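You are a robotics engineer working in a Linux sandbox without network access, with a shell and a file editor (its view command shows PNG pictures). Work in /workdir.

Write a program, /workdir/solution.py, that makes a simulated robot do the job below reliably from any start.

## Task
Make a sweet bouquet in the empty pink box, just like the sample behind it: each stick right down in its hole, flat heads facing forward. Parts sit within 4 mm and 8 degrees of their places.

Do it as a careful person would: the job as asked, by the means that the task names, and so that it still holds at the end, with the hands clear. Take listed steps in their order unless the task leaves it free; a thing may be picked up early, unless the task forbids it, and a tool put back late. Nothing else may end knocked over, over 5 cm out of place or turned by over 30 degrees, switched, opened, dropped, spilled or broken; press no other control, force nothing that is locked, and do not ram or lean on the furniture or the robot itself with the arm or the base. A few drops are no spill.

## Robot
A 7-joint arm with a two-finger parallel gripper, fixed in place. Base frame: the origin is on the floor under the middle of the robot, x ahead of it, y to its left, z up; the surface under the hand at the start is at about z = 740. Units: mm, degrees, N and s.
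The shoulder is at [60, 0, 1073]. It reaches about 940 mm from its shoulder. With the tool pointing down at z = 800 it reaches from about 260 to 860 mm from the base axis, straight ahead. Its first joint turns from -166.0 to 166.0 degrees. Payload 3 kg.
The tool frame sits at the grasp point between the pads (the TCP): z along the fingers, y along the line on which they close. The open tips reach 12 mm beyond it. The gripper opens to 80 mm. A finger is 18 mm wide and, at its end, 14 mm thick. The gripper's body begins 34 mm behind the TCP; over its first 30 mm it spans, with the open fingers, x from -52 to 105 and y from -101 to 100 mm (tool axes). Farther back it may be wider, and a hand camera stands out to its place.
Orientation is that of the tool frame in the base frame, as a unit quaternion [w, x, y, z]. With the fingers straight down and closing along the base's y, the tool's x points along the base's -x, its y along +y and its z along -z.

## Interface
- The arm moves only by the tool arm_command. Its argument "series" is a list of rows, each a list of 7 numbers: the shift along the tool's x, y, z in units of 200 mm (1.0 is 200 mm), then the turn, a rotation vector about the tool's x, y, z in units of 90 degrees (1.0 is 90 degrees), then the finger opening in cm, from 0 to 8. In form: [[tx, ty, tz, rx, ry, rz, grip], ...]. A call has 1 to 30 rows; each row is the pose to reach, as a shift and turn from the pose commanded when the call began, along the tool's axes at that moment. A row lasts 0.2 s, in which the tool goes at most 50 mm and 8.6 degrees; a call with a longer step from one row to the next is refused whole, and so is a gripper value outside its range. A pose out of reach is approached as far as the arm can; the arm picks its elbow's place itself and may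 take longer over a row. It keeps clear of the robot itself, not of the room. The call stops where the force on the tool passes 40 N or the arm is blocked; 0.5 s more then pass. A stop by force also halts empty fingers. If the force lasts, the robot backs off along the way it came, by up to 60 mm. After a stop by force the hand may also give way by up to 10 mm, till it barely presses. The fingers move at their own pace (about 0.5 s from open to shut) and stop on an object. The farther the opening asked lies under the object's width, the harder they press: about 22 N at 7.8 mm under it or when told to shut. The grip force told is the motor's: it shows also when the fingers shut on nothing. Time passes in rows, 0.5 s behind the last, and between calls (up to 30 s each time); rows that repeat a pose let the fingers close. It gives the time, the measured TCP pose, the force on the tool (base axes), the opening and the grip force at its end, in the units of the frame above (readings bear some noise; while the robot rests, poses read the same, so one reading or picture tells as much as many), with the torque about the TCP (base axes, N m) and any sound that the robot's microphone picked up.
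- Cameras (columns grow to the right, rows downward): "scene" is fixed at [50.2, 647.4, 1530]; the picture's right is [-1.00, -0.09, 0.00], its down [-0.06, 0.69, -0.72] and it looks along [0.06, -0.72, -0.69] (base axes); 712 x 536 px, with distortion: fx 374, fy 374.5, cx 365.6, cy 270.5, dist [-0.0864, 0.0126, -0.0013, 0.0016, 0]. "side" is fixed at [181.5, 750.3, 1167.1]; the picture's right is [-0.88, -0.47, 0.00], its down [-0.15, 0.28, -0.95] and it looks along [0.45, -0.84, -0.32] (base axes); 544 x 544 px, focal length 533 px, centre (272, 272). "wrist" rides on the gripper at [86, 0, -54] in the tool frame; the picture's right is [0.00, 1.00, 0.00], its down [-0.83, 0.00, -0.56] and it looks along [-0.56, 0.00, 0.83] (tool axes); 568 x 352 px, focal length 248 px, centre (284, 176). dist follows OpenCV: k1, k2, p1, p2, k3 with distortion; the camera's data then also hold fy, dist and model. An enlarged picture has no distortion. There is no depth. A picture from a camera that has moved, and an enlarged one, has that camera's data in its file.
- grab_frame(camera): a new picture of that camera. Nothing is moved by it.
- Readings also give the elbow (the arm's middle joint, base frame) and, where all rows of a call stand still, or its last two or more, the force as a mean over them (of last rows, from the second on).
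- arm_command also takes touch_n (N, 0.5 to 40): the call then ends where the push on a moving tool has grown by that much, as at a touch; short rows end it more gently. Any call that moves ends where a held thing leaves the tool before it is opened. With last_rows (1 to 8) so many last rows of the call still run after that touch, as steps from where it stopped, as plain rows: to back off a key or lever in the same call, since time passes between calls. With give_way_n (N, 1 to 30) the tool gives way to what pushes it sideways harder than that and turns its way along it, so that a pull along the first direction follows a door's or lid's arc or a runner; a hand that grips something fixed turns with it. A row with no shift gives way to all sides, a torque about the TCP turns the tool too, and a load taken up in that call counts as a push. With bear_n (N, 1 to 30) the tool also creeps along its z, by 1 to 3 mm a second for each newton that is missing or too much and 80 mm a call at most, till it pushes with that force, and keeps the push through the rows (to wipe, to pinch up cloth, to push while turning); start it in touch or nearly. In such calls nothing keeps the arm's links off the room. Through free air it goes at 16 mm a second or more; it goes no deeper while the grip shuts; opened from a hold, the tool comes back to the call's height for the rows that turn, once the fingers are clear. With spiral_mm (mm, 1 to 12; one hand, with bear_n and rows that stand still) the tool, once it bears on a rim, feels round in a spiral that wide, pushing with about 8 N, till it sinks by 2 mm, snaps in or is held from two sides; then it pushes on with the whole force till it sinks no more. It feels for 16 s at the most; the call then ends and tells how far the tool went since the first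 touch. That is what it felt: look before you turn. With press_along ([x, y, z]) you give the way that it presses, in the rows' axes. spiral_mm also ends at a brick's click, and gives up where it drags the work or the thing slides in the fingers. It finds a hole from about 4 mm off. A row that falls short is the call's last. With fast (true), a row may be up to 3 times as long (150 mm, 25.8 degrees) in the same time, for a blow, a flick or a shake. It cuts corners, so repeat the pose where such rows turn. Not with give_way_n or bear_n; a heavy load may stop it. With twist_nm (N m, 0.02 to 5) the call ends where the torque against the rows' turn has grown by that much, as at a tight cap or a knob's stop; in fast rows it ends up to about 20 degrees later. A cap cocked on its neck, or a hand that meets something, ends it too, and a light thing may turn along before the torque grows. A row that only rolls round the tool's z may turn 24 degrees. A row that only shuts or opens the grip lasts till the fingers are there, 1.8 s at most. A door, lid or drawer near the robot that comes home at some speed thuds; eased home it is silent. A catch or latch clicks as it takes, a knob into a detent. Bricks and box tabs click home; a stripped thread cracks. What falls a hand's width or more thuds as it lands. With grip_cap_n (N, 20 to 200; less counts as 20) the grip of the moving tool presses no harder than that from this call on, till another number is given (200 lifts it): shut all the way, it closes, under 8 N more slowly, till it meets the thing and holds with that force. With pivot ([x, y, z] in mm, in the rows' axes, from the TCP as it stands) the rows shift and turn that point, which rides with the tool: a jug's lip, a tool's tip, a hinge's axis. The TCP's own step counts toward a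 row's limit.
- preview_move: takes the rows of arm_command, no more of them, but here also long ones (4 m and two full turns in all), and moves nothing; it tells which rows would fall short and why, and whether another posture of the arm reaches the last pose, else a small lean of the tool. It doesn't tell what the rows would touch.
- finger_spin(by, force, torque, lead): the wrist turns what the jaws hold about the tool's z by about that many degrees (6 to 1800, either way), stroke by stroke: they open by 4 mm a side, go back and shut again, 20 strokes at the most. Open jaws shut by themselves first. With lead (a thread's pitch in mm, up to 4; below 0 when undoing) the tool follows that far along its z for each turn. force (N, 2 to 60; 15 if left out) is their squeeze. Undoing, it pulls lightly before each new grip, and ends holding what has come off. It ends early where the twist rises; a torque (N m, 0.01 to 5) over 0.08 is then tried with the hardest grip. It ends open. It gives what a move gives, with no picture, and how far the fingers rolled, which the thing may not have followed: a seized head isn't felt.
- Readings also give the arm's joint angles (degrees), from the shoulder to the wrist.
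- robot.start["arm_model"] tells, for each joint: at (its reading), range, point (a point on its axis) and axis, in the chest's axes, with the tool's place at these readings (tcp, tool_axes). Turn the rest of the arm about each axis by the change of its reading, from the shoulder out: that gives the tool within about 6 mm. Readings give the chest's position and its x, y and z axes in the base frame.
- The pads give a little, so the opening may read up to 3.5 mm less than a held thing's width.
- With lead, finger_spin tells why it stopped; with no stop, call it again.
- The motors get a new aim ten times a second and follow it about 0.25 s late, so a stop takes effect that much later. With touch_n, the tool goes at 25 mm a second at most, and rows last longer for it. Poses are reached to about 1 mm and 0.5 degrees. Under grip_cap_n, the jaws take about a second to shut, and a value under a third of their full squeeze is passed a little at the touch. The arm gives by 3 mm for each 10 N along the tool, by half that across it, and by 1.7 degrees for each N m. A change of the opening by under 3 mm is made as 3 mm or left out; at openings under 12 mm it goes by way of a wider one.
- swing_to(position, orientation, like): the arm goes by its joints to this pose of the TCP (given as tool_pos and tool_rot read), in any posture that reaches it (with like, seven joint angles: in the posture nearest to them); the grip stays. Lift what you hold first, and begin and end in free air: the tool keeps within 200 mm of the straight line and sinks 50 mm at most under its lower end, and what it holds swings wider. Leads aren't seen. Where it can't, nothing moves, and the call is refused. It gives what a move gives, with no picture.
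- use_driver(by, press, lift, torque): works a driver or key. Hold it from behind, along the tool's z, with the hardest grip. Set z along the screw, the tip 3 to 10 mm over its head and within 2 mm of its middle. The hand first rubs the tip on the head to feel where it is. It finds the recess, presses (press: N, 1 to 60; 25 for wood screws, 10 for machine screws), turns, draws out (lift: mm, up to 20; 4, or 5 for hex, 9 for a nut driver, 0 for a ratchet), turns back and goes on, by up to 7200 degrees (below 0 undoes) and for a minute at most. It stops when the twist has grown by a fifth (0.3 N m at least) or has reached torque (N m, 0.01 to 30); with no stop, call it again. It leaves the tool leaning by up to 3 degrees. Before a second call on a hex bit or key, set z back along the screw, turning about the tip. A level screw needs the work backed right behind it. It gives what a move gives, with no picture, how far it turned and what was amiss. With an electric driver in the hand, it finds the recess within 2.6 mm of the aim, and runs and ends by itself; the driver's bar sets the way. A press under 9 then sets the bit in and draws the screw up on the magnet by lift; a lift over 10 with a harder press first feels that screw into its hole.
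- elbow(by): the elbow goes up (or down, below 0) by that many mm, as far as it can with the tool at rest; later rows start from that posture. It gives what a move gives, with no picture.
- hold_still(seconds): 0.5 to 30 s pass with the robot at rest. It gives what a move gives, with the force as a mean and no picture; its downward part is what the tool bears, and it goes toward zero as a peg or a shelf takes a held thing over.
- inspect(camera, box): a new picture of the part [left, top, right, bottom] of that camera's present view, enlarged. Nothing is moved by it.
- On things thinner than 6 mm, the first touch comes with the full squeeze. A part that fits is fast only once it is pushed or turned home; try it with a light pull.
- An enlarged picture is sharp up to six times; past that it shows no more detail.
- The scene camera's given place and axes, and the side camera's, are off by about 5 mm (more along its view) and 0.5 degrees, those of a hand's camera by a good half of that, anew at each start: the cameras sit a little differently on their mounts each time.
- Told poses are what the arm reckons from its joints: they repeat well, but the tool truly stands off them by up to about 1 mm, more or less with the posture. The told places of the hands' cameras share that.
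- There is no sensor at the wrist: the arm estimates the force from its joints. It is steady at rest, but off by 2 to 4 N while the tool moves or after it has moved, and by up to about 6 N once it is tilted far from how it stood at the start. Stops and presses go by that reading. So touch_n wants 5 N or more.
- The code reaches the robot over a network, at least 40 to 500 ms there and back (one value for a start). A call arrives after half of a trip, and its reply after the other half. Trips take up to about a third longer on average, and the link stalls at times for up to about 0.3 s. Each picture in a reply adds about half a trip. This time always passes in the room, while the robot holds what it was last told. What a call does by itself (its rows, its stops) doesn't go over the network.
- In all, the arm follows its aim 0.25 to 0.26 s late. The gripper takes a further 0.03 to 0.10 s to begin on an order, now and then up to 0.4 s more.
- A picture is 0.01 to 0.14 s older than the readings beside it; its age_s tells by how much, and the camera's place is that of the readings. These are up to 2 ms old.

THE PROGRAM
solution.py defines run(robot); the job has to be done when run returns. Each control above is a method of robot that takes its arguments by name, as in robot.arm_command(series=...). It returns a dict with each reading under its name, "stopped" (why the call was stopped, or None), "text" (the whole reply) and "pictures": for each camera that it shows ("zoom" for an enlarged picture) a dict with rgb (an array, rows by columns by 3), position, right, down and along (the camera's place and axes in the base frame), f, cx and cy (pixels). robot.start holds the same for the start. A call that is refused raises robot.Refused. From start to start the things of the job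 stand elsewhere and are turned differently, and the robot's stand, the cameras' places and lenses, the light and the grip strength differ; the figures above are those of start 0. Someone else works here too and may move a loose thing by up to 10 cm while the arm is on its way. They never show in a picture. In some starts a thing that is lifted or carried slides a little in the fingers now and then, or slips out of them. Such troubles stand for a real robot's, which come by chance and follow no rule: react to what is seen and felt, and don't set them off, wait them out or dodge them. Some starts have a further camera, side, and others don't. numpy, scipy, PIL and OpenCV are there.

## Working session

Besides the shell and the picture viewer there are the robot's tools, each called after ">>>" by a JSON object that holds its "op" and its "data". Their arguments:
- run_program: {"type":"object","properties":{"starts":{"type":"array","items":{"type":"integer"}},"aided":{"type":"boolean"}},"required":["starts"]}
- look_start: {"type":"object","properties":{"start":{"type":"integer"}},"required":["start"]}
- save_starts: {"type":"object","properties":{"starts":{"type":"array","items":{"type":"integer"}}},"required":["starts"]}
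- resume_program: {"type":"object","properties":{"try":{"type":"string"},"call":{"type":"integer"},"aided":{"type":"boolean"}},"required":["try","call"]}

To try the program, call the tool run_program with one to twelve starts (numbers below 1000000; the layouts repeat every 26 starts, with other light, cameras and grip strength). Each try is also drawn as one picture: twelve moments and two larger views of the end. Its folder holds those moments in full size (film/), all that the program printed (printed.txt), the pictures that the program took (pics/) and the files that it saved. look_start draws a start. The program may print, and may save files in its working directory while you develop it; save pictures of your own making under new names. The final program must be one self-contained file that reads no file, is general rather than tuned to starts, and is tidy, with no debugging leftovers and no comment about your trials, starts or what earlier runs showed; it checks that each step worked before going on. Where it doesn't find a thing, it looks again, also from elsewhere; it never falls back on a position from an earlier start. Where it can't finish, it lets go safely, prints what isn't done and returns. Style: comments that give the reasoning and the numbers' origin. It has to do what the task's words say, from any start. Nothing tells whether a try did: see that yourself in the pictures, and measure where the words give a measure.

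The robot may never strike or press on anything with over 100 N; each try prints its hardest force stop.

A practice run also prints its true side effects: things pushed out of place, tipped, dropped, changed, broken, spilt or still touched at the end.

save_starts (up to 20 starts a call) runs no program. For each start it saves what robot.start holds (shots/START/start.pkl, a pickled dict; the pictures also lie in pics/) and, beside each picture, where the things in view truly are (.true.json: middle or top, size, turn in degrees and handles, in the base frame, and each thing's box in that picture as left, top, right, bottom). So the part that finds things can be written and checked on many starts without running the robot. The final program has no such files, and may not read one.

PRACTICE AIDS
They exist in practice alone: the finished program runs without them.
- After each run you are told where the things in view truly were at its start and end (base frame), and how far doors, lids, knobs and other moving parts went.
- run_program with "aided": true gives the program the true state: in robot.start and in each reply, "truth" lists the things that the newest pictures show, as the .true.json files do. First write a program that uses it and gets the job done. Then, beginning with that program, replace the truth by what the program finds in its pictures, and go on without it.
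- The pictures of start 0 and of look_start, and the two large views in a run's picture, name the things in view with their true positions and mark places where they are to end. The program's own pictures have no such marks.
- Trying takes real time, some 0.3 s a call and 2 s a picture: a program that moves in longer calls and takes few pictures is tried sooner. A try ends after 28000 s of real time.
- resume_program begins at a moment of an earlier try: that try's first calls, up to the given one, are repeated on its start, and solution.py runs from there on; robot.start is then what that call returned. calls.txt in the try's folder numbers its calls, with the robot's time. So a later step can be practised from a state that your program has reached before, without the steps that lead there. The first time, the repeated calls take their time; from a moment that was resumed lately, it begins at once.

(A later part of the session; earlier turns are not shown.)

```bash
cd /workdir && cat src/j_work.py src/k_run.py
```

```text
# ---------------------------------------------------------------- making the moves

TOUCH = 6.0         # N; the reading wanders by up to 4 N while the arm moves
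SEATED = (-8, 15)   # mm short of its seat that a stick in its hole may seem, if it has slid in the pads
# Where a stick's tip tries for its hole, the likeliest first: mostly along the way that it
# swings about the pads' line of closing. The countersink takes a tip that is 2.7 mm off, so
# these leave no gap.
PECKS = sorted(((4.5 * (along + aside % 2 / 2), 3.9 * aside) for along in range(-4, 5) for aside in range(-2, 3)),
               key=lambda peck: np.hypot(peck[0], 2 * peck[1]))[:13]


def log(*words):  # DEV
    print(*[np.round(w, 1) if isinstance(w, (float, np.ndarray, np.floating)) else w for w in words])  # DEV


class Worker(Surveyor):
    """Takes and places the sweets, and checks each step by eye and by touch."""

    def __init__(self, robot):
        super().__init__(robot)
        self.planner = Planner(self.arm, self.scene)
        self.focus = None       # the place of the work in hand
        self.checked = set()    # holes of the box that were looked at, with no mishap since

    def confirm(self, view, holder=None):
        """Holds a new view against the scene, and fits the block at hand anew unless its
        top is seen at under 20 degrees."""
        scene = self.scene
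        for sweet in scene.sweets:
            if view.frames(sweet.pose[:3, 3], -15) and view.scale(sweet.pose[:3, 3]) > 0.8:
                share, seen = colour_share(sweet, [view], [scene.blind(view, sweet)])
                if seen > 0.8 and share < 0.1 and not sweet.doubted:
                    sweet.doubted = True
                    raise Surprise(f"a {sweet} is no longer where it was", sweet.pose[:3, 3])
        if holder and angle_between(view.eye - holder.pose[:3, 3], EZ) < 70:
            before = holder.pose  # DEV
            fits = scene.refit_holder(holder, [view], known=True)
            log("   holder", fits, (holder.pose - before)[:2, 3], difference(holder.pose, before)[1])  # DEV
            if fits is False:
                raise Surprise(f"the {holder.name} is no longer where it was", holder.pose[:3, 3])

    def sight(self, sweet, holder=None):
        """Takes a picture and fits a sweet anew to it, unless it is hidden."""
        view = self.picture()
        self.confirm(view, holder)
        before = sweet.pose
        quality = self.scene.refit(sweet, [view], [self.scene.blind(view, sweet)])
        log("   sight", quality and quality * 100, (sweet.pose - before)[:3, 3], turn_of(before[:3, :3].T @ sweet.pose[:3, :3]))  # DEV
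        if quality is not None and quality < 0.2:
            sweet.pose = before
            raise Surprise(f"a {sweet} is not as it should be", before[:3, 3])

    def check_load(self, near):
        """Finds how the held sweet lies in the hand, in view of bare wood near a pose, since
        a stick hardly shows against the white box. Some grips hide the stick altogether."""
        load, obstacles = self.arm.load, self.scene.obstacles()
        if not unseen(load.sweet.kind, inverse(load.grip)[None])[0] and any(
                self.travel(tool, obstacles) for tool in backdrops(obstacles, near, load)[:9:3]):
            grip = stick_in_hand(self.picture(), load)
            load.grip = load.grip if grip is None else grip
            log("   load", grip is not None, "turn", turn_of(load.grip[:3, :3] @ load.taken[:3, :3].T), "tip", carry(load.grip, load.sweet.kind.tip) - carry(load.taken, load.sweet.kind.tip),  # DEV
                "w", self.arm.width(), "at", (self.arm.aim - near)[:3, 3].round())  # DEV

    def approach(self, tool, opening):
        """Goes to a pose with the fingers no wider than need be, and opens them there."""
        arm = self.arm
        if opening < arm.opening:
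            arm.grip(opening)
        if arm.width() > opening + 3.5:
            arm.grip(arm.width() + 2 * GAP)
            raise Surprise("something was still between the fingers", arm.aim[:3, 3])
        if not self.travel(tool, self.scene.obstacles()):
            self.planner.failed.append(backed(tool, -HOVER))
            raise Surprise("the hand found no way to its work")
        if opening > arm.opening:
            arm.grip(opening)

    def pinch(self, move):
        """Looks at a sweet from close by, comes in round it and shuts the fingers on it."""
        arm, sweet = self.arm, move.sweet
        self.approach(backed(sweet.pose @ move.hold, HOVER), move.width + 2 * GAP)
        self.sight(sweet, sweet.holder)
        tool = sweet.pose @ move.hold
        aim = tool if sweet.holder else shifted(tool, -0.7 * EZ)    # brushing the table is better than pinching too high
        arm.move(backed(aim, HOVER))
        arm.touch(aim, TOUCH + 2)
        there = difference(arm.measured(), tool)[0] < 3
        if there:
            arm.grip(0)
            off = (inverse(arm.measured()) @ tool)[:3, 3] * (1, 0, 1)       # the pads centre it between them
            arm.load = Load(sweet, shifted(inverse(squared(sweet.kind, move.hold)), off), move.width)
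        log("   shut", there, arm.width(), move.width, np.array(arm.reading["contact_force"]), (arm.measured() - tool)[:3, 3])  # DEV
        if not arm.holds():
            arm.load = None
            arm.grip(max(arm.width(), move.width) + 2 * GAP)
            arm.move(backed(arm.aim, HOVER), step=15)
            self.planner.failed.append(tool)
            sweet.seen_close = False
            raise Surprise(f"the fingers did not get a {sweet} between them")
        self.scene.sweets.remove(sweet)

    def take(self, move):
        self.pinch(move)
        sweet = move.sweet
        self.planner.note(move)
        sweet.holder = sweet.hole = None
        if not self.arm.move(shifted(self.arm.aim, move.out), step=15):
            self.planner.failed.append(sweet.pose @ move.hold)
            raise Surprise(f"a {sweet} did not come up ({self.arm.reading['stopped']})")

    def lower(self, place, axis, force=TOUCH, past=2.5):
        """Lowers the held sweet by touch, to a little past its place; tells how far short it stays."""
        arm = self.arm
        arm.touch(shifted(place, -past * axis) @ inverse(arm.load.grip), force, step=1.5)
        if not arm.holds():
            raise Surprise(f"a {arm.load.sweet} slipped in or out of the fingers")
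        short = (arm.measured() @ arm.load.grip - place)[:3, 3] @ axis
        log("   down", short, bool(arm.reading["stopped"]), np.array(arm.reading["contact_force"]))  # DEV
        return short

    def bring(self, spot):
        """Takes the held sweet to the way out of its spot."""
        arm, load = self.arm, self.arm.load
        if not self.travel(shifted(spot.pose, spot.out) @ inverse(load.grip), self.scene.obstacles()):
            self.planner.failed.append(spot.pose @ inverse(load.grip))
            raise Surprise(f"the hand found no way with a {load.sweet}")
        if not arm.holds():
            raise Surprise(f"a {load.sweet} slipped in or out of the fingers", arm.aim[:3, 3])

    def peck(self, seat, axis):
        """Tries a stick in its hole, and tells how far short of its seat it stays. Only one that
        is well past the mouth gets a firmer push, as any other might fold over in the pads.
        If it stays out, or finds no bottom, it is lifted again."""
        self.arm.move(shifted(seat, (HOLE_DEPTH + 7) * axis) @ inverse(self.arm.load.grip), step=15)
        short = self.lower(seat, axis)
        if 3 < short < HOLE_DEPTH - 8:
            short = self.lower(seat, axis, force=2.5 * TOUCH)
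        if short < -2:
            short = self.lower(seat, axis, past=2 - SEATED[0])
        if not SEATED[0] < short < SEATED[1]:
            self.arm.move(shifted(self.arm.aim, (HOLE_DEPTH + 7 - min(short, HOLE_DEPTH)) * axis), step=15)
        return short

    def insert(self, spot):
        """Looks at the stick, then at the hole, and tries. A touch on the top tells how far the
        sweet has slid along its stick, so it looks and tries once more; then it pecks round about.
        If the top seems to sink meanwhile, the stick is folding over, and more pecks are no use."""
        arm, load, axis = self.arm, self.arm.load, unit(spot.out)
        in_holder, top = inverse(spot.holder.pose) @ spot.pose, 0
        for count, (along, aside) in enumerate([(0, 0), *PECKS]):
            if count < 2:
                self.check_load(shifted(spot.pose, spot.out) @ inverse(load.grip))
                self.bring(spot)
                self.confirm(self.picture(), spot.holder)
                spot.pose = spot.holder.pose @ in_holder
            mouth = frame_of(axis, arm.aim[:3, 1] + 0.01 * arm.aim[:3, 0])
            short = self.peck(shifted(spot.pose, carry(mouth, (along, aside, 0))), axis)
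            if short <= SEATED[0]:
                break
            if short < SEATED[1]:
                load.sweet.fault = short / 3
                return
            self.checked.clear()
            if count == 0 and short > HOLE_DEPTH + 1.5:
                load.taken, load.grip = (grip @ pose(pos=(HOLE_DEPTH - short) * EZ) for grip in (load.taken, load.grip))
            elif short < top - 3:
                break
            else:
                top = max(top, short)
        self.bring(spot)
        load.unsure = True
        raise Surprise(f"a {load.sweet} did not go into its hole")

    def release(self, place, holder=None, hole=None):
        arm, sweet = self.arm, self.arm.load.sweet
        opening, arm.load = arm.load.width + 2 * GAP, None
        arm.grip(opening)
        sweet.pose, sweet.holder, sweet.hole = place, holder, hole
        self.scene.sweets.append(sweet)
        if not arm.move(backed(arm.aim, HOVER), step=15):
            raise Surprise(f"the hand did not get clear of a {sweet}")

    def lay(self, spot):
        """Lowers the held sweet till its head is on the table. A sloping stick touches first
        and turns in the pads; one that stays on end is left to topple."""
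        arm, load = self.arm, self.arm.load
        self.bring(spot)
        fall = spot.pose[2, 3] - self.scene.table.z - load.sweet.kind.half[1] + 7
        if self.lower(shifted(spot.pose, -fall * EZ), EZ) > fall + 17 and not load.unsure:
            arm.move(shifted(arm.aim, spot.out), step=15)
            load.unsure = True
            raise Surprise(f"a {load.sweet} met something on its way down to the table")
        self.release(arm.measured() @ load.grip)
        self.examine(load.sweet)

    def put(self, spot):
        load = self.arm.load
        sweet, self.focus = load.sweet, spot.pose[:3, 3]
        if not spot.holder:
            self.lay(spot)
            return
        self.insert(spot)
        self.release(spot.pose, spot.holder, spot.hole)
        if sweet.kind is not BALL and not on_faces(sweet.kind, inverse(load.taken)):
            sweet.fault = max(sweet.fault, 1.1)     # only a grip on its faces squares a head
        self.sight(sweet)

    def right(self, move):
        """Pinches a sweet in its hole, by the faces if it has any, turns it to face forward
        and presses it home."""
        sweet, spot = move.sweet, move.spot
        self.planner.rightings[spot.hole] += 1
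        self.checked.discard(spot.hole)
        in_holder = inverse(spot.holder.pose) @ spot.pose
        self.pinch(move)
        seat = spot.holder.pose @ in_holder
        self.arm.move(shifted(seat, 2 * unit(spot.out)) @ inverse(self.arm.load.grip))
        sweet.fault = self.lower(seat, unit(spot.out), 2 * TOUCH) / 3
        self.release(seat, spot.holder, spot.hole)

    def drag(self, drag):
        """The force is held at a touch's while the hand goes along; at that the pads hold a
        head better than the table does. Three times that force means that it has jammed."""
        arm, sweet = self.arm, drag.sweet
        self.planner.note(drag)
        self.approach(shifted(drag.tool, HOVER * EZ), 0)
        before = sweet.pose
        self.sight(sweet)
        tool = shifted(drag.tool, (sweet.pose - before)[:3, 3])
        arm.move(shifted(tool, HOVER * EZ))
        arm.touch(shifted(tool, -4 * EZ), TOUCH)
        landed = abs((arm.measured() - tool)[2, 3]) < 3
        log("   press", (arm.measured() - tool)[:3, 3])  # DEV
        if landed:
            down = (arm.aim[:3, :3].T @ -EZ).tolist()
            arm.follow(arm.path(arm.aim, shifted(arm.aim, drag.by), step=6), bear_n=TOUCH, press_along=down, touch_n=3 * TOUCH)
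            arm.aim = arm.measured()
            log("   dragged", (arm.aim - tool)[:3, 3], arm.reading["stopped"], np.array(arm.reading["contact_force"]))  # DEV
            sweet.pose = pose(drag.place[:3, :3], sweet.pose[:3, 3] + (arm.aim - tool)[:3, 3] * (1, 1, 0))
        else:
            self.planner.failed.append(tool)
        arm.move(shifted(arm.aim, HOVER * EZ), step=15)
        self.examine(sweet)

    def examine(self, sweet):
        """Looks from two sides at a sweet that has just been let go of on the table."""
        count, before = len(self.scene.sweets), sweet.pose  # DEV
        sweet.seen_close = False
        views = self.close_views(sweet)
        if not views:
            raise Surprise(f"the camera found no way to a {sweet}")
        self.scene.review(sweet, views)
        log("   lies", (self.scene.sweets[-1].pose - before)[:3, 3], difference(self.scene.sweets[-1].pose, before)[1], self.scene.sweets[-1].quality * 100)  # DEV
        if str(sweet) in self.scene.lacking():
            raise Surprise(f"a {sweet} does not lie where it was left")

    def check_box(self):
        """Looks at the bouquet from above and from both sides. What is more than 3 mm too high,
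        5 degrees turned or 3.6 mm off at its middle is at fault, which leaves a margin to the 4 mm
        and 8 degrees. Each stick rests against a side of its hole, so only a lean to the front or
        back can add to that."""
        scene, box = self.scene, self.scene.box
        self.focus = box.pose[:3, 3]
        views = [view for aside in (-20, 0, 20)
                 for view in self.look(carry(box.pose, 60 * EZ), 300, box.pose[:3, :3] @ turn(aside * EY) @ (0, -0.15, 1), 330)]
        if views and scene.refit_holder(box, views, known=True) is False:
            raise Surprise("the box is no longer where it was")
        for sweet in [sweet for sweet in scene.sweets if sweet.holder is box]:
            quality = scene.refit(sweet, *scene.clear_views(sweet, views))
            if quality is not None and quality < 0.2:
                raise Surprise(f"a {sweet} is not in its place in the box")
            off = inverse(box.seat(sweet.hole, sweet.kind)) @ sweet.pose
            turned = 0 if sweet.kind is BALL else wrap(heading(off[:3, 0]), 180)
            log("   check", sweet.hole, quality and quality * 100, off[:3, 3], turned)  # DEV
            lever = (sweet.kind.reach + sweet.kind.half[2] - HOLE_DEPTH) / 2
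            lean = np.hypot(off[1, 3] / (sweet.kind.reach - HOLE_DEPTH / 2), np.radians(PLAY))
            sweet.fault = max(off[2, 3] / 3, abs(turned) / 5, lever * lean / 3.6)
        self.checked = {sweet.hole for sweet in scene.sweets if scene.placed(sweet)}

    def step(self, move):
        self.focus = move.sweet.pose[:3, 3]
        log(describe(move))  # DEV
        if isinstance(move, Drag):
            self.drag(move)
        elif move.sweet.holder and (move.sweet.holder, move.sweet.hole) == (move.spot.holder, move.spot.hole):
            self.right(move)
        else:
            if not self.arm.load:
                self.take(move)
            self.put(move.spot)

    def unjam(self, stations, obstacles):
        """An arm at a joint's limit cannot follow a line. It goes by its joints instead, to the
        nearest station that takes it no closer to anything. Tells whether there was one."""
        arm, model = self.arm, self.arm.model
        goals = [pose(turn(about * EZ)) @ station for station in stations for about in (0, -20, 20)]
        for goal in sorted(goals, key=lambda goal: difference(goal, arm.aim)[0]):
            (posture,), (slack,) = model.posture(goal[None])
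            q = arm.joints() + span(0, 1, 0.02)[:, None] * (posture - arm.joints())
            tools = model.forward(q)[0]
            tools = tools @ inverse(tools[0]) @ arm.aim
            room = np.minimum(obstacles.links_room(q), obstacles.hand_room(tools, arm.span()))
            if arm.load:
                room = np.minimum(room, obstacles.sweet_room(arm.load.sweet.kind, tools @ arm.load.grip))
            if slack > 10 and room.min() > min(room[0], 12) - 2 and arm.swing(goal, posture):
                return True
        return False

    def unwind(self):
        """Near the base, or with its wrist straight, the arm can wind itself into a posture from which
        no line leads on. By its joints it gets back to an upright hand, high over the table."""
        outward = heading(self.arm.aim[:3, 3])
        yaw = lean_and_yaw(self.arm.aim[:3, :3])[1]
        self.unjam([pose(turn((outward + share * wrap(yaw - outward)) * EZ) @ DOWN, turn(outward * EZ) @ (radius, 0, height))
                    for radius, height, share in lattice((420, 550), (1080, 1150), (0, 0.5, 1))], self.scene.obstacles())

    def rise(self):
        """Draws the hand straight up, or else up and inward, to where it is clear of everything."""
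        arm, obstacles = self.arm, self.scene.obstacles()
        if arm.width() <= 1:
            arm.load = None
        elif arm.load and not arm.holds():      # it is still there, but has spun from its rim onto its faces
            arm.load.grip, arm.load.width, arm.load.unsure = arm.load.grip @ pose(turn(90 * EZ)), arm.width(), True
        for _ in range(3):
            stations = stations_above(arm.aim)
            free = arm.model.slack(arm.joints()[None])[0] > 1
            if free and any(self.travel(tool, obstacles) for tool in stations[stations[:, 2, 3] >= 1000]):
                break
            log("   unjam", arm.joints())  # DEV
            if not self.unjam(stations[1:], obstacles):
                arm.touch(backed(arm.aim, HOVER), 2 * TOUCH)
        if arm.astray() or angle_between(arm.aim[:3, 2], -EZ) > 55:
            log("   unwind", arm.joints())  # DEV
            self.unwind()
            log("   unwound", arm.joints(), arm.aim[:3, 3], arm.reading["stopped"])  # DEV

    def work(self):
        """Moves on as long as there is a move. After a surprise the scene is looked over anew,
        and the box is checked whenever a row of it is full, while the hand can still get at it."""
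        scene, surprise, stuck = self.scene, Surprise("nothing has been seen yet"), False
        for _ in range(100):        # 15 sweets at three moves each, and as many again for mishaps
            try:
                if surprise:
                    place, surprise = surprise.place if surprise.place is not None else self.focus, None
                    self.checked.clear()
                    if scene.table:
                        self.rise()
                    self.survey(place)
                filled = {sweet.hole for sweet in scene.sweets if scene.placed(sweet)}
                if not self.arm.load and any(set(row) <= filled and not set(row) <= self.checked for row in scene.box.rows()):
                    self.check_box()
                move = self.planner.next_move()
                if move:
                    stuck = False
                    self.step(move)
                elif stuck or not scene.unfilled():
                    return
                else:
                    stuck = True
                    self.planner.failed.clear()
                    self.rise()
                    self.survey()
            except Surprise as new:
                log("SURPRISE", new)  # DEV
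                surprise = new
            except (ValueError, IndexError, self.robot.Refused) as error:    # a fit that came to nothing, or a refused move
                log("SURPRISE Error", __import__("traceback").format_exc())  # DEV
                surprise = Surprise(str(error))

    def leave(self):
        """Lays down whatever is still in the hand, and takes the hand away."""
        arm = self.arm
        if arm.holds():
            arm.load.unsure = True
            move = self.planner.route([arm.load.sweet], [], aside=True)
            if move:
                self.put(move.spot)
        if arm.holds():         # no good place was found: straight down, till it rests on something
            arm.touch(shifted(arm.aim, (self.scene.table.z - arm.aim[2, 3]) * EZ), TOUCH)
            self.release(arm.measured() @ arm.load.grip)
        self.rise()


def run(robot):
    worker = Worker(robot)
    try:
        worker.work()
    except (Unfinished, Surprise, robot.Refused) as reason:
        print(f"Stopped: {reason}.")
    scene = worker.scene
    for _ in range(3 if scene.table and scene.table.found else 0):
        try:
            worker.leave()
            break
        except (Surprise, robot.Refused) as reason:
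            print(f"While leaving: {reason}.")
    for hole in scene.free_holes(scene.sample):
        print(f"Not done: the sample's hole {hole} could not be read.")
    for hole in scene.unfilled():
        print(f"Not done: the {scene.wanted(hole)} for hole {hole} is not in its place.")
    amiss = [sweet for sweet in scene.sweets if sweet.fault > 1.25 and scene.placed(sweet)]
    for sweet in amiss:
        print(f"Not sure: the {sweet} in hole {sweet.hole} may stand too high or turned.")
    if scene.pattern and not scene.unfilled() and not amiss:
        print(f"The bouquet is made: {len(scene.pattern)} sweets stand as in the sample.")
```

```bash
cd /workdir && cat src/b_arm.py exp_work.py t218.py pa.sh chk.py ed.py lg.sh
```

```text
# ---------------------------------------------------------------- the arm

class Kinematics:
    """The arm's model as the robot tells it, for many postures at once."""

    def __init__(self, start):
        model = start["arm_model"]
        chest = pose(np.array(start["chest axes"]).T, start["chest position"])
        self.at = np.array(model["at"])
        self.low, self.high = np.array(model["range"]).T
        self.points = carry(chest, model["point"])
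        self.axes = unit(np.array(model["axis"]) @ chest[:3, :3].T)
        self.tool = chest @ pose(np.array(model["tool_axes"]).T, model["tcp"])
        self.cross = [np.cross(np.eye(3), axis) for axis in self.axes]

    def forward(self, q):
        """Tool poses, and a point on and the direction of each joint's axis."""
        rot, pos = np.tile(np.eye(3), (len(q), 1, 1)), np.zeros((len(q), 3))
        points, axes = [], []
        for i, k in enumerate(self.cross):
            a = np.radians(q[:, i] - self.at[i])[:, None, None]
            points.append(rot @ self.points[i] + pos)
            axes.append(rot @ self.axes[i])
            rot = rot @ (np.eye(3) + np.sin(a) * k + (1 - np.cos(a)) * (k @ k))
            pos = points[-1] - rot @ self.points[i]
        return pose(rot, pos) @ self.tool, np.stack(points, 1), np.stack(axes, 1)

    def solve(self, goals, q, steps=4):
        """Damped steps from the postures q toward the goals. All but the last two also
        unroll the upper arm, which lifts the elbow. Gives the postures and what is left."""
        q = np.array(q, float)
        for step in range(steps + 1):
            tool, points, axes = self.forward(q)
            spin = turn_of(goals[:, :3, :3] @ np.swapaxes(tool[:, :3, :3], 1, 2))
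            miss = np.c_[(goals - tool)[:, :3, 3] / 300, np.radians(spin)]
            if step == steps:
                return q, 300 * np.linalg.norm(miss, axis=1)
            jac = np.concatenate([np.cross(axes, tool[:, None, :3, 3] - points) / 300, axes], 2)
            pull = np.zeros_like(q)
            pull[:, 2] = -0.1 * np.radians(q[:, 2]) * (step < steps - 2)
            normal = np.swapaxes(jac, 1, 2) @ jac + 1e-3 * np.eye(6)
            rest = miss - (pull[:, None] @ jac)[:, 0]
            change = np.degrees(pull + (jac @ np.linalg.solve(normal, rest[..., None]))[..., 0])
            change /= np.maximum(1, np.abs(change).max(1, keepdims=True) / 25)
            q = np.clip(q + change, self.low, self.high)

    def posture(self, goals):
        """The elbow-up posture for each tool pose, and how many degrees it keeps from the
        joints' limits (below zero where the pose is out of reach)."""
        bearing = heading(goals[:, :3, 3] - 210 * goals[:, :3, 2] - self.points[0])
        roll = bearing - lean_and_yaw(goals[:, :3, :3])[1]
        middle = (self.low[6] + self.high[6]) / 2
        q = np.tile([0.0, 20, 0, 105, 0, 55, 0], (len(goals), 1))
        q[:, 0], q[:, 6] = bearing, middle + wrap(roll - middle)
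        q, miss = self.solve(goals, q, 14)
        return q, np.where(miss < 1, self.slack(q), -1)

    def slack(self, q):
        """The degrees left to the nearest limit. The arm is stretched with its elbow at 27 and may
        jam beyond that; there the reach that is left counts, a millimetre as a degree and a half.
        For arm parts of 327 and 393 mm, that reach is 178 mm times one less the cosine."""
        bend = q[:, 3] - 27
        stretch = np.minimum(bend, 1 + 1.5 * 178 * (1 - np.cos(np.radians(bend))))
        return np.minimum(np.minimum(q - self.low, self.high - q).min(1), stretch)

    def track(self, q, goals):
        """The postures in which the robot passes these poses from the posture q on, or None if
        it falls short. It takes the least joint steps, so its elbow wanders."""
        postures = [q]
        for goal in goals:
            q, miss = self.solve(goal[None], postures[-1][None], 2)
            if miss[0] > 3:
                return None
            postures.append(q[0])
        return np.array(postures[1:])


class Arm:
    """Moves the tool to poses in the base frame and keeps track of the commanded pose."""

    def __init__(self, robot):
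        self.robot = robot
        self.model = Kinematics(robot.start)
        self.reading = robot.start
        self.aim = self.measured()
        self.opening = 80.0
        self.load = None

    def measured(self):
        w, x, y, z = self.reading["tool_rot"]
        return pose(Rotation.from_quat([x, y, z, w]).as_matrix(), self.reading["tool_pos"])

    def joints(self):
        return np.array(self.reading["joint angles"], float)

    def width(self):
        return self.reading["gripper_width"]

    def span(self):
        """How far apart the fingers are or are about to be."""
        return max(self.opening, self.width())

    def holds(self):
        """The pads give a little, so a held thing reads up to 3.5 mm narrower than it is."""
        return bool(self.load) and max(self.load.width - 4, 1) < self.width() < self.load.width + 4

    def grip(self, opening):
        self.opening = min(opening, 80.0)
        self.follow([self.aim])

    def rows(self, poses):
        local = inverse(self.aim) @ np.asarray(poses)
        grip = np.full(len(local), self.opening / 10)
        return np.c_[local[:, :3, 3] / 200, turn_of(local[:, :3, :3]) / 90, grip].tolist()

    def path(self, start, goal, step=40.0, degrees=7.0):
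        """Poses along a straight line, eased at both ends. Lean and yaw change evenly, the
        yaw that way round which keeps the last joint inside its range."""
        ends = np.array([start, goal])
        lean, yaw = lean_and_yaw(ends[:, :3, :3])
        change = wrap(yaw[1] - yaw[0])
        shift = goal[:3, 3] - start[:3, 3]
        if np.abs(turn_of(start[:3, :3].T @ goal[:3, :3])).max() > 5 or np.linalg.norm(shift) > 80:
            q = self.model.posture(ends)[0]
            wanted = (q[1, 0] - q[0, 0]) - (q[1, 6] - q[0, 6])
            change = wanted + wrap(change - wanted)
        count = max(np.linalg.norm(shift) / step, (np.linalg.norm(lean[1] - lean[0]) + abs(change)) / degrees)
        ramp = np.arange(np.ceil(count) + 2) + 1
        s = np.cumsum(np.minimum(np.minimum(ramp, ramp[::-1]), 3))[:, None]
        s = s / s[-1]
        rot = turn(lean[0] + s * (lean[1] - lean[0])) @ turn((yaw[0] + s * change) * EZ) @ DOWN
        return pose(rot, start[:3, 3] + s * shift)

    def follow(self, poses, **options):
        """Runs through the poses; tells whether the last one was reached. After a stop, or
        a row that fell short, the robot counts on from about where the tool stands. What is
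        wrong with that guess is worked off over the next readings, each good to 0.5 mm."""
        for first in range(0, len(poses), 30):
            part = poses[first:first + 30]
            self.reading = self.robot.arm_command(series=self.rows(part), **options)
            short = any(key.startswith("out of reach") for key in self.reading)
            if self.reading["stopped"] or short:
                self.aim = self.measured()
                return False
            self.aim = between(part[-1], self.measured(), 0.35)
        return True

    def move(self, goal, step=40.0, **options):
        return self.follow(self.path(self.aim, goal, step), **options)

    def astray(self):
        """Whether the arm has wandered far from the posture that was planned for."""
        return np.abs(self.model.posture(self.aim[None])[0] - self.joints()).max() > 30

    def settle(self):
        """Lifts the elbow again, if need be."""
        if self.astray():
            before = self.joints()  # DEV
            self.reading = self.robot.elbow(by=300)
            self.aim = between(self.aim, self.measured(), 0.35)
            log("      settle", np.abs(self.model.posture(self.aim[None])[0] - before).max(), np.abs(self.model.posture(self.aim[None])[0] - self.joints()).max())  # DEV

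    def swing(self, goal, posture):
        """Goes by the joints; False if the robot has no such way."""
        x, y, z, w = Rotation.from_matrix(goal[:3, :3]).as_quat().tolist()
        try:
            self.reading = self.robot.swing_to(position=goal[:3, 3].tolist(), orientation=[w, x, y, z], like=posture.tolist())
        except self.robot.Refused:
            return False
        self.aim = self.measured()
        return True

    def touch(self, goal, force, step=3.0):
        """Goes toward a pose till the push has grown by `force`. A stop takes 0.25 s, in which
        rows of 3 mm go 4 mm. The force reading wanders, so a stop counts only if it comes
        again at the same place."""
        for _ in range(4):
            start, way = self.aim, unit((goal - self.aim)[:3, 3])
            if self.move(goal, step, touch_n=force):
                return
            gained = (self.aim - start)[:3, 3] @ way
            self.aim = pose(goal[:3, :3], start[:3, 3] + gained * way)      # a touch ends on the row's line
            if gained < 3 or difference(self.aim, goal)[0] < 3 or self.load and not self.holds():
                return
            log("      stop", difference(goal, self.measured())[0], np.array(self.reading["contact_force"]))  # DEV


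import pickle,time,traceback,sys,os,glob
def describe(m):
    if isinstance(m,Drag): return f"{m.sweet} DRAG {np.round(m.by[:2])} lean {angle_between(m.tool[:3,2],-EZ):.0f} cost {m.cost:.1f}"
    t0=m.sweet.pose@m.hold; t1=m.spot.pose@m.hold
    c=np.abs(m.hold[:3,1]); fam='stick' if m.width<5 else 'ball' if m.sweet.kind is BALL else 'face' if c[1]>.9 else 'long' if c[2]>.9 else 'edge'
    src='loose' if not m.sweet.holder else m.sweet.holder.name+str(m.sweet.hole)
    return f"{m.sweet} {src}->{m.spot.holder.name if m.spot.holder else 'table'} {m.spot.hole} {fam} tilt {angle_between(m.hold[:3,2],-EZ):.0f} lean {angle_between(t0[:3,2],-EZ):.0f},{angle_between(t1[:3,2],-EZ):.0f} cost {m.cost:.1f}"
PICS=[]; STATES=[]; CALLS=[]
def state(S):
    sc=S.scene; hs=[h for h in sc.holders() if h.name!='plinth']
    def H(h): return None if h is None or h not in hs else hs.index(h)
    def sw(s): return (s.kind.name,s.colour,s.pose,H(s.holder),s.hole,s.quality)
    L=S.arm.load
    return dict(error=S.camera.error,wood=S.camera.wood,z=sc.table.z,holders=[(h.name,h.pose) for h in hs],sweets=[sw(s) for s in sc.sweets+sc.pattern],
        flags=[(s.fault,s.seen_close) for s in sc.sweets+sc.pattern],aim=S.arm.aim,opening=S.arm.opening,reading={k:v for k,v in S.arm.reading.items() if k!='pictures'},
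        load=L and (sw(L.sweet),L.grip,L.taken,L.width,L.unsure),failed=list(S.planner.failed),detours=dict(S.planner.detours),rightings=dict(S.planner.rightings),
        calls=getattr(S.robot,'calls',0),pics=len(PICS))
def restore(S,W,table):
    sc=S.scene; t=Table.__new__(Table); t.__dict__.update(table); t.z=W['z']; sc.table=t; H=[]
    for n,p in W['holders']:
        if n=='plinth': continue
        h={'box':sc.box,'sample':sc.sample}.get(n) or stand(); h.pose=p; H.append(h)
        if n=='stand': sc.stands.append(h)
    K={k.name:k for k in KINDS}
    def sw(k,c,p,h,hole,q):
        s=Sweet(K[k],c,p,None if h is None else H[h],hole); s.quality=q; return s
    for e,f in zip(W['sweets'],W.get('flags') or [(False,True)]*99):
        s=sw(*e); s.fault,s.seen_close=f; (sc.pattern if s.holder is sc.sample else sc.sweets).append(s)
    S.surveyed=True; S.camera.error,S.camera.wood,S.camera.calibrated=W['error'],W['wood'],True
    if 'opening' in W:
        S.arm.aim,S.arm.opening,S.arm.reading=W['aim'],W['opening'],W['reading']
        if W['load']: L=S.arm.load=Load(sw(*W['load'][0]),W['load'][1],W['load'][3]); L.taken,L.unsure=W['load'][2],W['load'][4]
        S.planner.failed,S.planner.detours,S.planner.rightings=W['failed'],Counter(W['detours']),Counter(W['rightings'])
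class Proxy:
    def __init__(self,robot): self._r,self.calls,self.start,self.Refused=robot,0,robot.start,robot.Refused
    def __getattr__(self,name):
        f=getattr(self._r,name)
        def call(**k):
            self.calls+=1; r=f(**k); CALLS.append((name,k,{a:b for a,b in r.items() if a not in ('pictures','text')})); return r
        return call
LAST={}
def true_things(robot):
    T=robot.grab_frame(camera='scene').get('truth')
    if isinstance(T,dict): T=T.get('things',T)
    return T or []
def watch(robot):
    if 'truth' not in robot.start: return
    T=true_things(robot); old=LAST.get('T'); LAST['T']=T
    for t in T if old else []:
        d=min([np.linalg.norm(np.subtract(t['centre'],o['centre'])) for o in old if o['name']==t['name']],default=999)
        if d>4: print('      TRUE moved',t['name'],t['centre'],'yaw',t['yaw'],'tilt',t['tilt'],round(d))
def verdict(robot,sc):
    if 'truth' not in robot.start or sc.box.pose is None: return ''
    T=true_things(robot); b=[t for t in T if 'box' in t['name']][0]; box=bouquet_box('b'); box.pose=pose(sc.box.pose[:3,:3],(*b['centre'][:2],785)); out=[]; worst=[0,0,0]
    for s in sc.pattern:
        seat=box.seat(s.hole,s.kind); c=carry(seat,(s.kind.half[2]-s.kind.reach)/2*EZ)
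        t=min([t for t in T if t['name'].startswith(s.kind.name)],key=lambda t:np.linalg.norm(t['centre']-c),default=None)
        if t is None: out.append(f'{s.hole}:unseen'); continue
        e=(t['centre']-c)@box.pose[:3,:3]; dt=t['tilt']-angle_between(seat[:3,2],EZ); dy=0 if s.kind is BALL else wrap(t['yaw']-b['yaw'],180)
        print('   TRUE',s.hole,s,e.round(1),'tilt',round(dt,1),'yaw',dy); worst=np.maximum(worst,[np.linalg.norm(e),abs(dt),abs(dy)])
        if np.linalg.norm(e)>4 or abs(dy)>6: out.append(f'{s.hole}:{np.linalg.norm(e):.1f}/{dy:.0f}')
    return f'TRUE worst {np.round(worst,1)} {out}'
SHAKE=False
def shake(S,k,rng=np.random.default_rng()):
    sc=S.scene
    if S.arm.load: return
    if k in (0,8,18): h=sc.box
    elif k in (3,12): h=sc.stands[k%2]
    elif k==5:
        for s in sc.sweets:
            if not s.holder:
                for _ in range(50):
                    p=shifted(s.pose,rng.uniform(40,100)*turn(rng.uniform(0,360)*EZ)@EX)
                    if sc.obstacles([s]).sweet_room(s.kind,shifted(p,5*EZ)[None])[0]>3 and sc.table.inside(p[:3,3])>60: print('SHAKE',s,(p-s.pose)[:2,3].round()); s.pose=p; break
        return
    else: return
    for _ in range(300):
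        p=h.pose@pose(turn(rng.uniform(-15,15)*EZ),rng.uniform(15,100)*turn(rng.uniform(0,360)*EZ)@EX); rim=carry(p,h.outline()[0])-20*EZ
        if min(o.distance(rim).min() for o in sc.holders() if o is not h)>10 and sc.table.distance(rim).min()>10 and all(np.linalg.norm(rim[:,None,:2]-s.body()[:,:2],axis=-1).min()>5 for s in sc.sweets if not s.holder):
            print('SHAKE',h.name,(p-h.pose)[:2,3].round(),difference(p,h.pose)[1].round())
            for s in sc.sweets:
                if s.holder is h: s.pose=p@inverse(h.pose)@s.pose
            h.pose=p; return
final_run=run
def run(robot):
    t0=time.time(); out=sys.stdout; sys.stdout=open('log.txt','w',buffering=1); np.set_printoptions(suppress=True,linewidth=200)
    robot=Proxy(robot); init,winit,survey,nextm=View.__init__,Worker.__init__,Worker.survey,Planner.next_move; me=[]; mode=MODE
    if isinstance(mode,tuple):
        OLD=pickle.load(open(f'/workdir/runs/{mode[0]}/states.pkl','rb')); robot.start=OLD['start']; old=next(w for w in OLD['states'] if w['calls']==mode[1]); robot.calls=mode[1]
    def keep(self,picture,camera,opening,load=None):
        init(self,picture,camera,opening,load); PICS.append((picture,opening,load and (load.sweet.kind.name,load.sweet.colour,load.grip,load.taken,load.width)))
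    def born(self,r): winit(self,r); me.append(self)
    def save(): pickle.dump(dict(start=robot.start,states=STATES,calls=CALLS,table=me[0].scene.table.__dict__),open('states.pkl','wb'))
    def first(self,*a):
        if self.scene.table is None and mode=='pre':
            keys=pickle.load(open('/workdir/v/keys.pkl','rb')); now=np.r_[robot.start['joint angles'],robot.start['pictures']['wrist']['rgb'].mean((0,1))]
            W=pickle.load(open(f'/workdir/v/w/full{keys[min(keys,key=lambda k:np.abs(np.array(k)-now).sum())]}.pkl','rb')); restore(self,dict(W,z=W['table']['z']),W['table']); return
        if self.scene.table is None and isinstance(mode,tuple): restore(self,old,OLD['table']); return
        t=time.time(); n=len(PICS); survey(self,*a); log('SURVEY',*a,'pics',n,len(PICS),round(time.time()-t),'s lacking',self.scene.lacking(self.arm.load),[f'{s} {np.round(s.pose[:3,3])} q{s.quality:.2f}' for s in self.scene.sweets if not s.holder])
    def plan(self):
        if len(STATES)>48: raise Unfinished('dev cap')
        if SHAKE: shake(me[0],len(STATES))
        watch(robot); STATES.append(state(me[0])); save(); t=time.time(); m=nextm(self); print(f'#{len(STATES)-1} call {robot.calls} pic {len(PICS)} plan {time.time()-t:.0f}s',end=' ' if m else '\n'); return m
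    View.__init__,Worker.__init__,Worker.survey,Planner.next_move=keep,born,first,plan
    err=''
    try: final_run(robot)
    except Exception as e: print(traceback.format_exc()); err=repr(e)
    S=me[0]; last=open('log.txt').read().splitlines()[-1][:100]
    try: err+=verdict(robot,S.scene)
    except Exception as e: print(traceback.format_exc())
    sys.stdout=out; STATES.append(state(S)); save(); pickle.dump(PICS,open('pics.pkl','wb'))
    L=open('log.txt').read().splitlines()
    print('t',round(time.time()-t0),'MB',__import__('resource').getrusage(0).ru_maxrss//1000,'pics',len(PICS),'steps',len(STATES),'surprises',sum('SURPRISE' in l for l in L),'unfilled',S.scene.unfilled(),err,last)
from rv import *
import time
r=Run('044_start218',False)
R183={'stopped': None,'tool_pos': [402.6, 237.1, 866.8], 'tool_rot': [0.327, -0.477, 0.792, 0.197],'gripper_width': 25.5,'joint angles': [81.9, 1.5, -48.3, 155.3, 129.4, 27.0, -152.8]}
R185={'stopped': None,'tool_pos': [401.6, 237.0, 1000.3], 'tool_rot': [0.33, -0.476, 0.791, 0.198],'gripper_width': 25.5,'joint angles': [97.7, -36.1, -57.6, 149.5, 127.2, -13.1, -160.1]}
def at(RD):
    S=r.at(6); sc=S.scene; s=[s for s in sc.sweets if not s.holder][0]
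    S.arm.reading=RD; S.arm.aim=S.arm.measured(); S.arm.opening=0
    S.arm.load=Load(s,inverse(S.arm.aim)@pose(pos=backed(S.arm.aim,-5)[:3,3]),27.2); sc.sweets.remove(s)
    return S
if __name__=='__main__':
    S=at(R183); sc=S.scene; arm=S.arm; ob=sc.obstacles(); L=arm.load
    for st in sc.stands:
        for h in sc.free_holes(st):
            goal=shifted(pose(pos=st.seat(h,BALL)[:3,3]),DRAW*EZ)@inverse(L.grip)
            q,sl=arm.model.posture(goal[None]); w=find_way(arm,ob,arm.aim,goal,27,L)
            tools=arm.path(arm.aim,goal,step=20,degrees=6); tr=arm.model.track(arm.joints(),tools)
            print(h,goal[:3,3],q,sl,'way',w and len(w),'track',None if tr is None else tr[-1],ob.hand_room(goal[None],27),ob.arm_room(goal[None])[0])
            print('   backdrops',(backdrops(ob,goal,L)[:9:3]-goal)[:,:3,3].tolist())
#!/bin/bash
# pa.sh SRC... : plan simulation (ps2.py), two at a time; full logs in v/ps/SRC.txt
cd /workdir; python3 -c "import dev"; mkdir -p v/ps
printf '%s\n' "$@" | DEV_NOBUILD=1 OMP_NUM_THREADS=1 xargs -P2 -I{} sh -c "python3 ps2.py {} > v/ps/{}.txt 2>&1"
for n in "$@"; do grep -h "^==\|STUCK \|Error" v/ps/$n.txt | cut -c1-220; done
"""chk.py : checks v/ends.txt (start | box x y yaw | kind x y z yaw ...), the true end places copied from the replies"""
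import sys,numpy as np,importlib.util
sp=importlib.util.spec_from_file_location('S','/workdir/v/final_042.py');S=importlib.util.module_from_spec(sp);sp.loader.exec_module(S)
K=dict(b=S.BALL,s=S.SWIRL,w=S.BOW,t=S.TOFFEE,r=S.STAR); want='w'+'b'*5+'s'*4+'rtttr'
for l in open('/workdir/v/ends.txt'):
    p=[x.split() for x in l.split('|')]
    if len(sys.argv)>1 and p[0][0] not in sys.argv[1:]: continue
    bx,by,yaw=map(float,p[1]); T=[(x[0],np.array(list(map(float,x[1:4]))),float(x[4]) if len(x)>4 else 0) for x in p[2:]]
    box=S.bouquet_box('b'); box.pose=S.pose(S.turn(yaw*S.EZ),(bx,by,785)); E=[];Y=[];Z=[];used=set()
    for h,k in enumerate(want):
        kind=K[k]; c=S.carry(box.seat(h,kind),(kind.half[2]-kind.reach)/2*S.EZ)
        i=min((i for i,t in enumerate(T) if t[0]==k),key=lambda i:np.linalg.norm(T[i][1]-c)); used.add(i)
        E.append(np.linalg.norm(T[i][1]-c)); Z.append((T[i][1]-c)[2]); Y.append(0 if k=='b' else abs(S.wrap(T[i][2]-yaw,180)))
    print(p[0][0],len(used),'parts; worst mm %.1f (hole %d), next %.1f; height %.1f..%.1f; worst turn %.0f'%(max(E),np.argmax(E),sorted(E)[-2],min(Z),max(Z),max(Y)),'OK' if max(E)<=4 and max(Y)<=8 and len(used)==15 else 'CHECK')
def path(fn): return '/workdir/src/'+fn+('' if fn.endswith('.py') else '.py')
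def sub(fn,a,b,n=1):
    s=open(path(fn)).read()
    assert s.count(a)>=1,(fn,a)
    assert n==0 or s.count(a)==n,(fn,a,s.count(a))
    open(path(fn),'w').write(s.replace(a,b))
def cut(fn,start,end,new):
    s=open(path(fn)).read(); assert s.count(start)==1,(fn,start,s.count(start)); i=s.index(start); j=s.index(end,i+1) if end else len(s)
    open(path(fn),'w').write(s[:i]+new+s[j:])
#!/bin/bash
# lg.sh RUN... : short digest of logs
for d in "$@"; do echo "== $d"; python3 - "$d" <<'P'
import sys,re
L=open(f'/workdir/runs/{sys.argv[1]}/log.txt').read().splitlines(); steps=[]
for l in L:
    if l.startswith('#') or not steps: steps.append([])
    steps[-1].append(l)
for s in steps:
    downs=[l.split()[1] for l in s if l.startswith('   down')]
    odd=[l[:170] for l in s if l.startswith(('SURPRISE','SURVEY','Not','Stopped','While','Trace','SHAKE')) or 'Error' in l]
    h=s[0]; cost=float(h.split('cost ')[1].split()[0]) if 'cost ' in h else 0
    if odd or len(downs)>2 or cost>25 or re.search(r'box(\d+)->',h): print(re.sub(r' call \d+| plan 0s','',h)[:110] if h.startswith('#') else '','|',' '.join(downs)); [print('    ',o) for o in odd]
P
done
```

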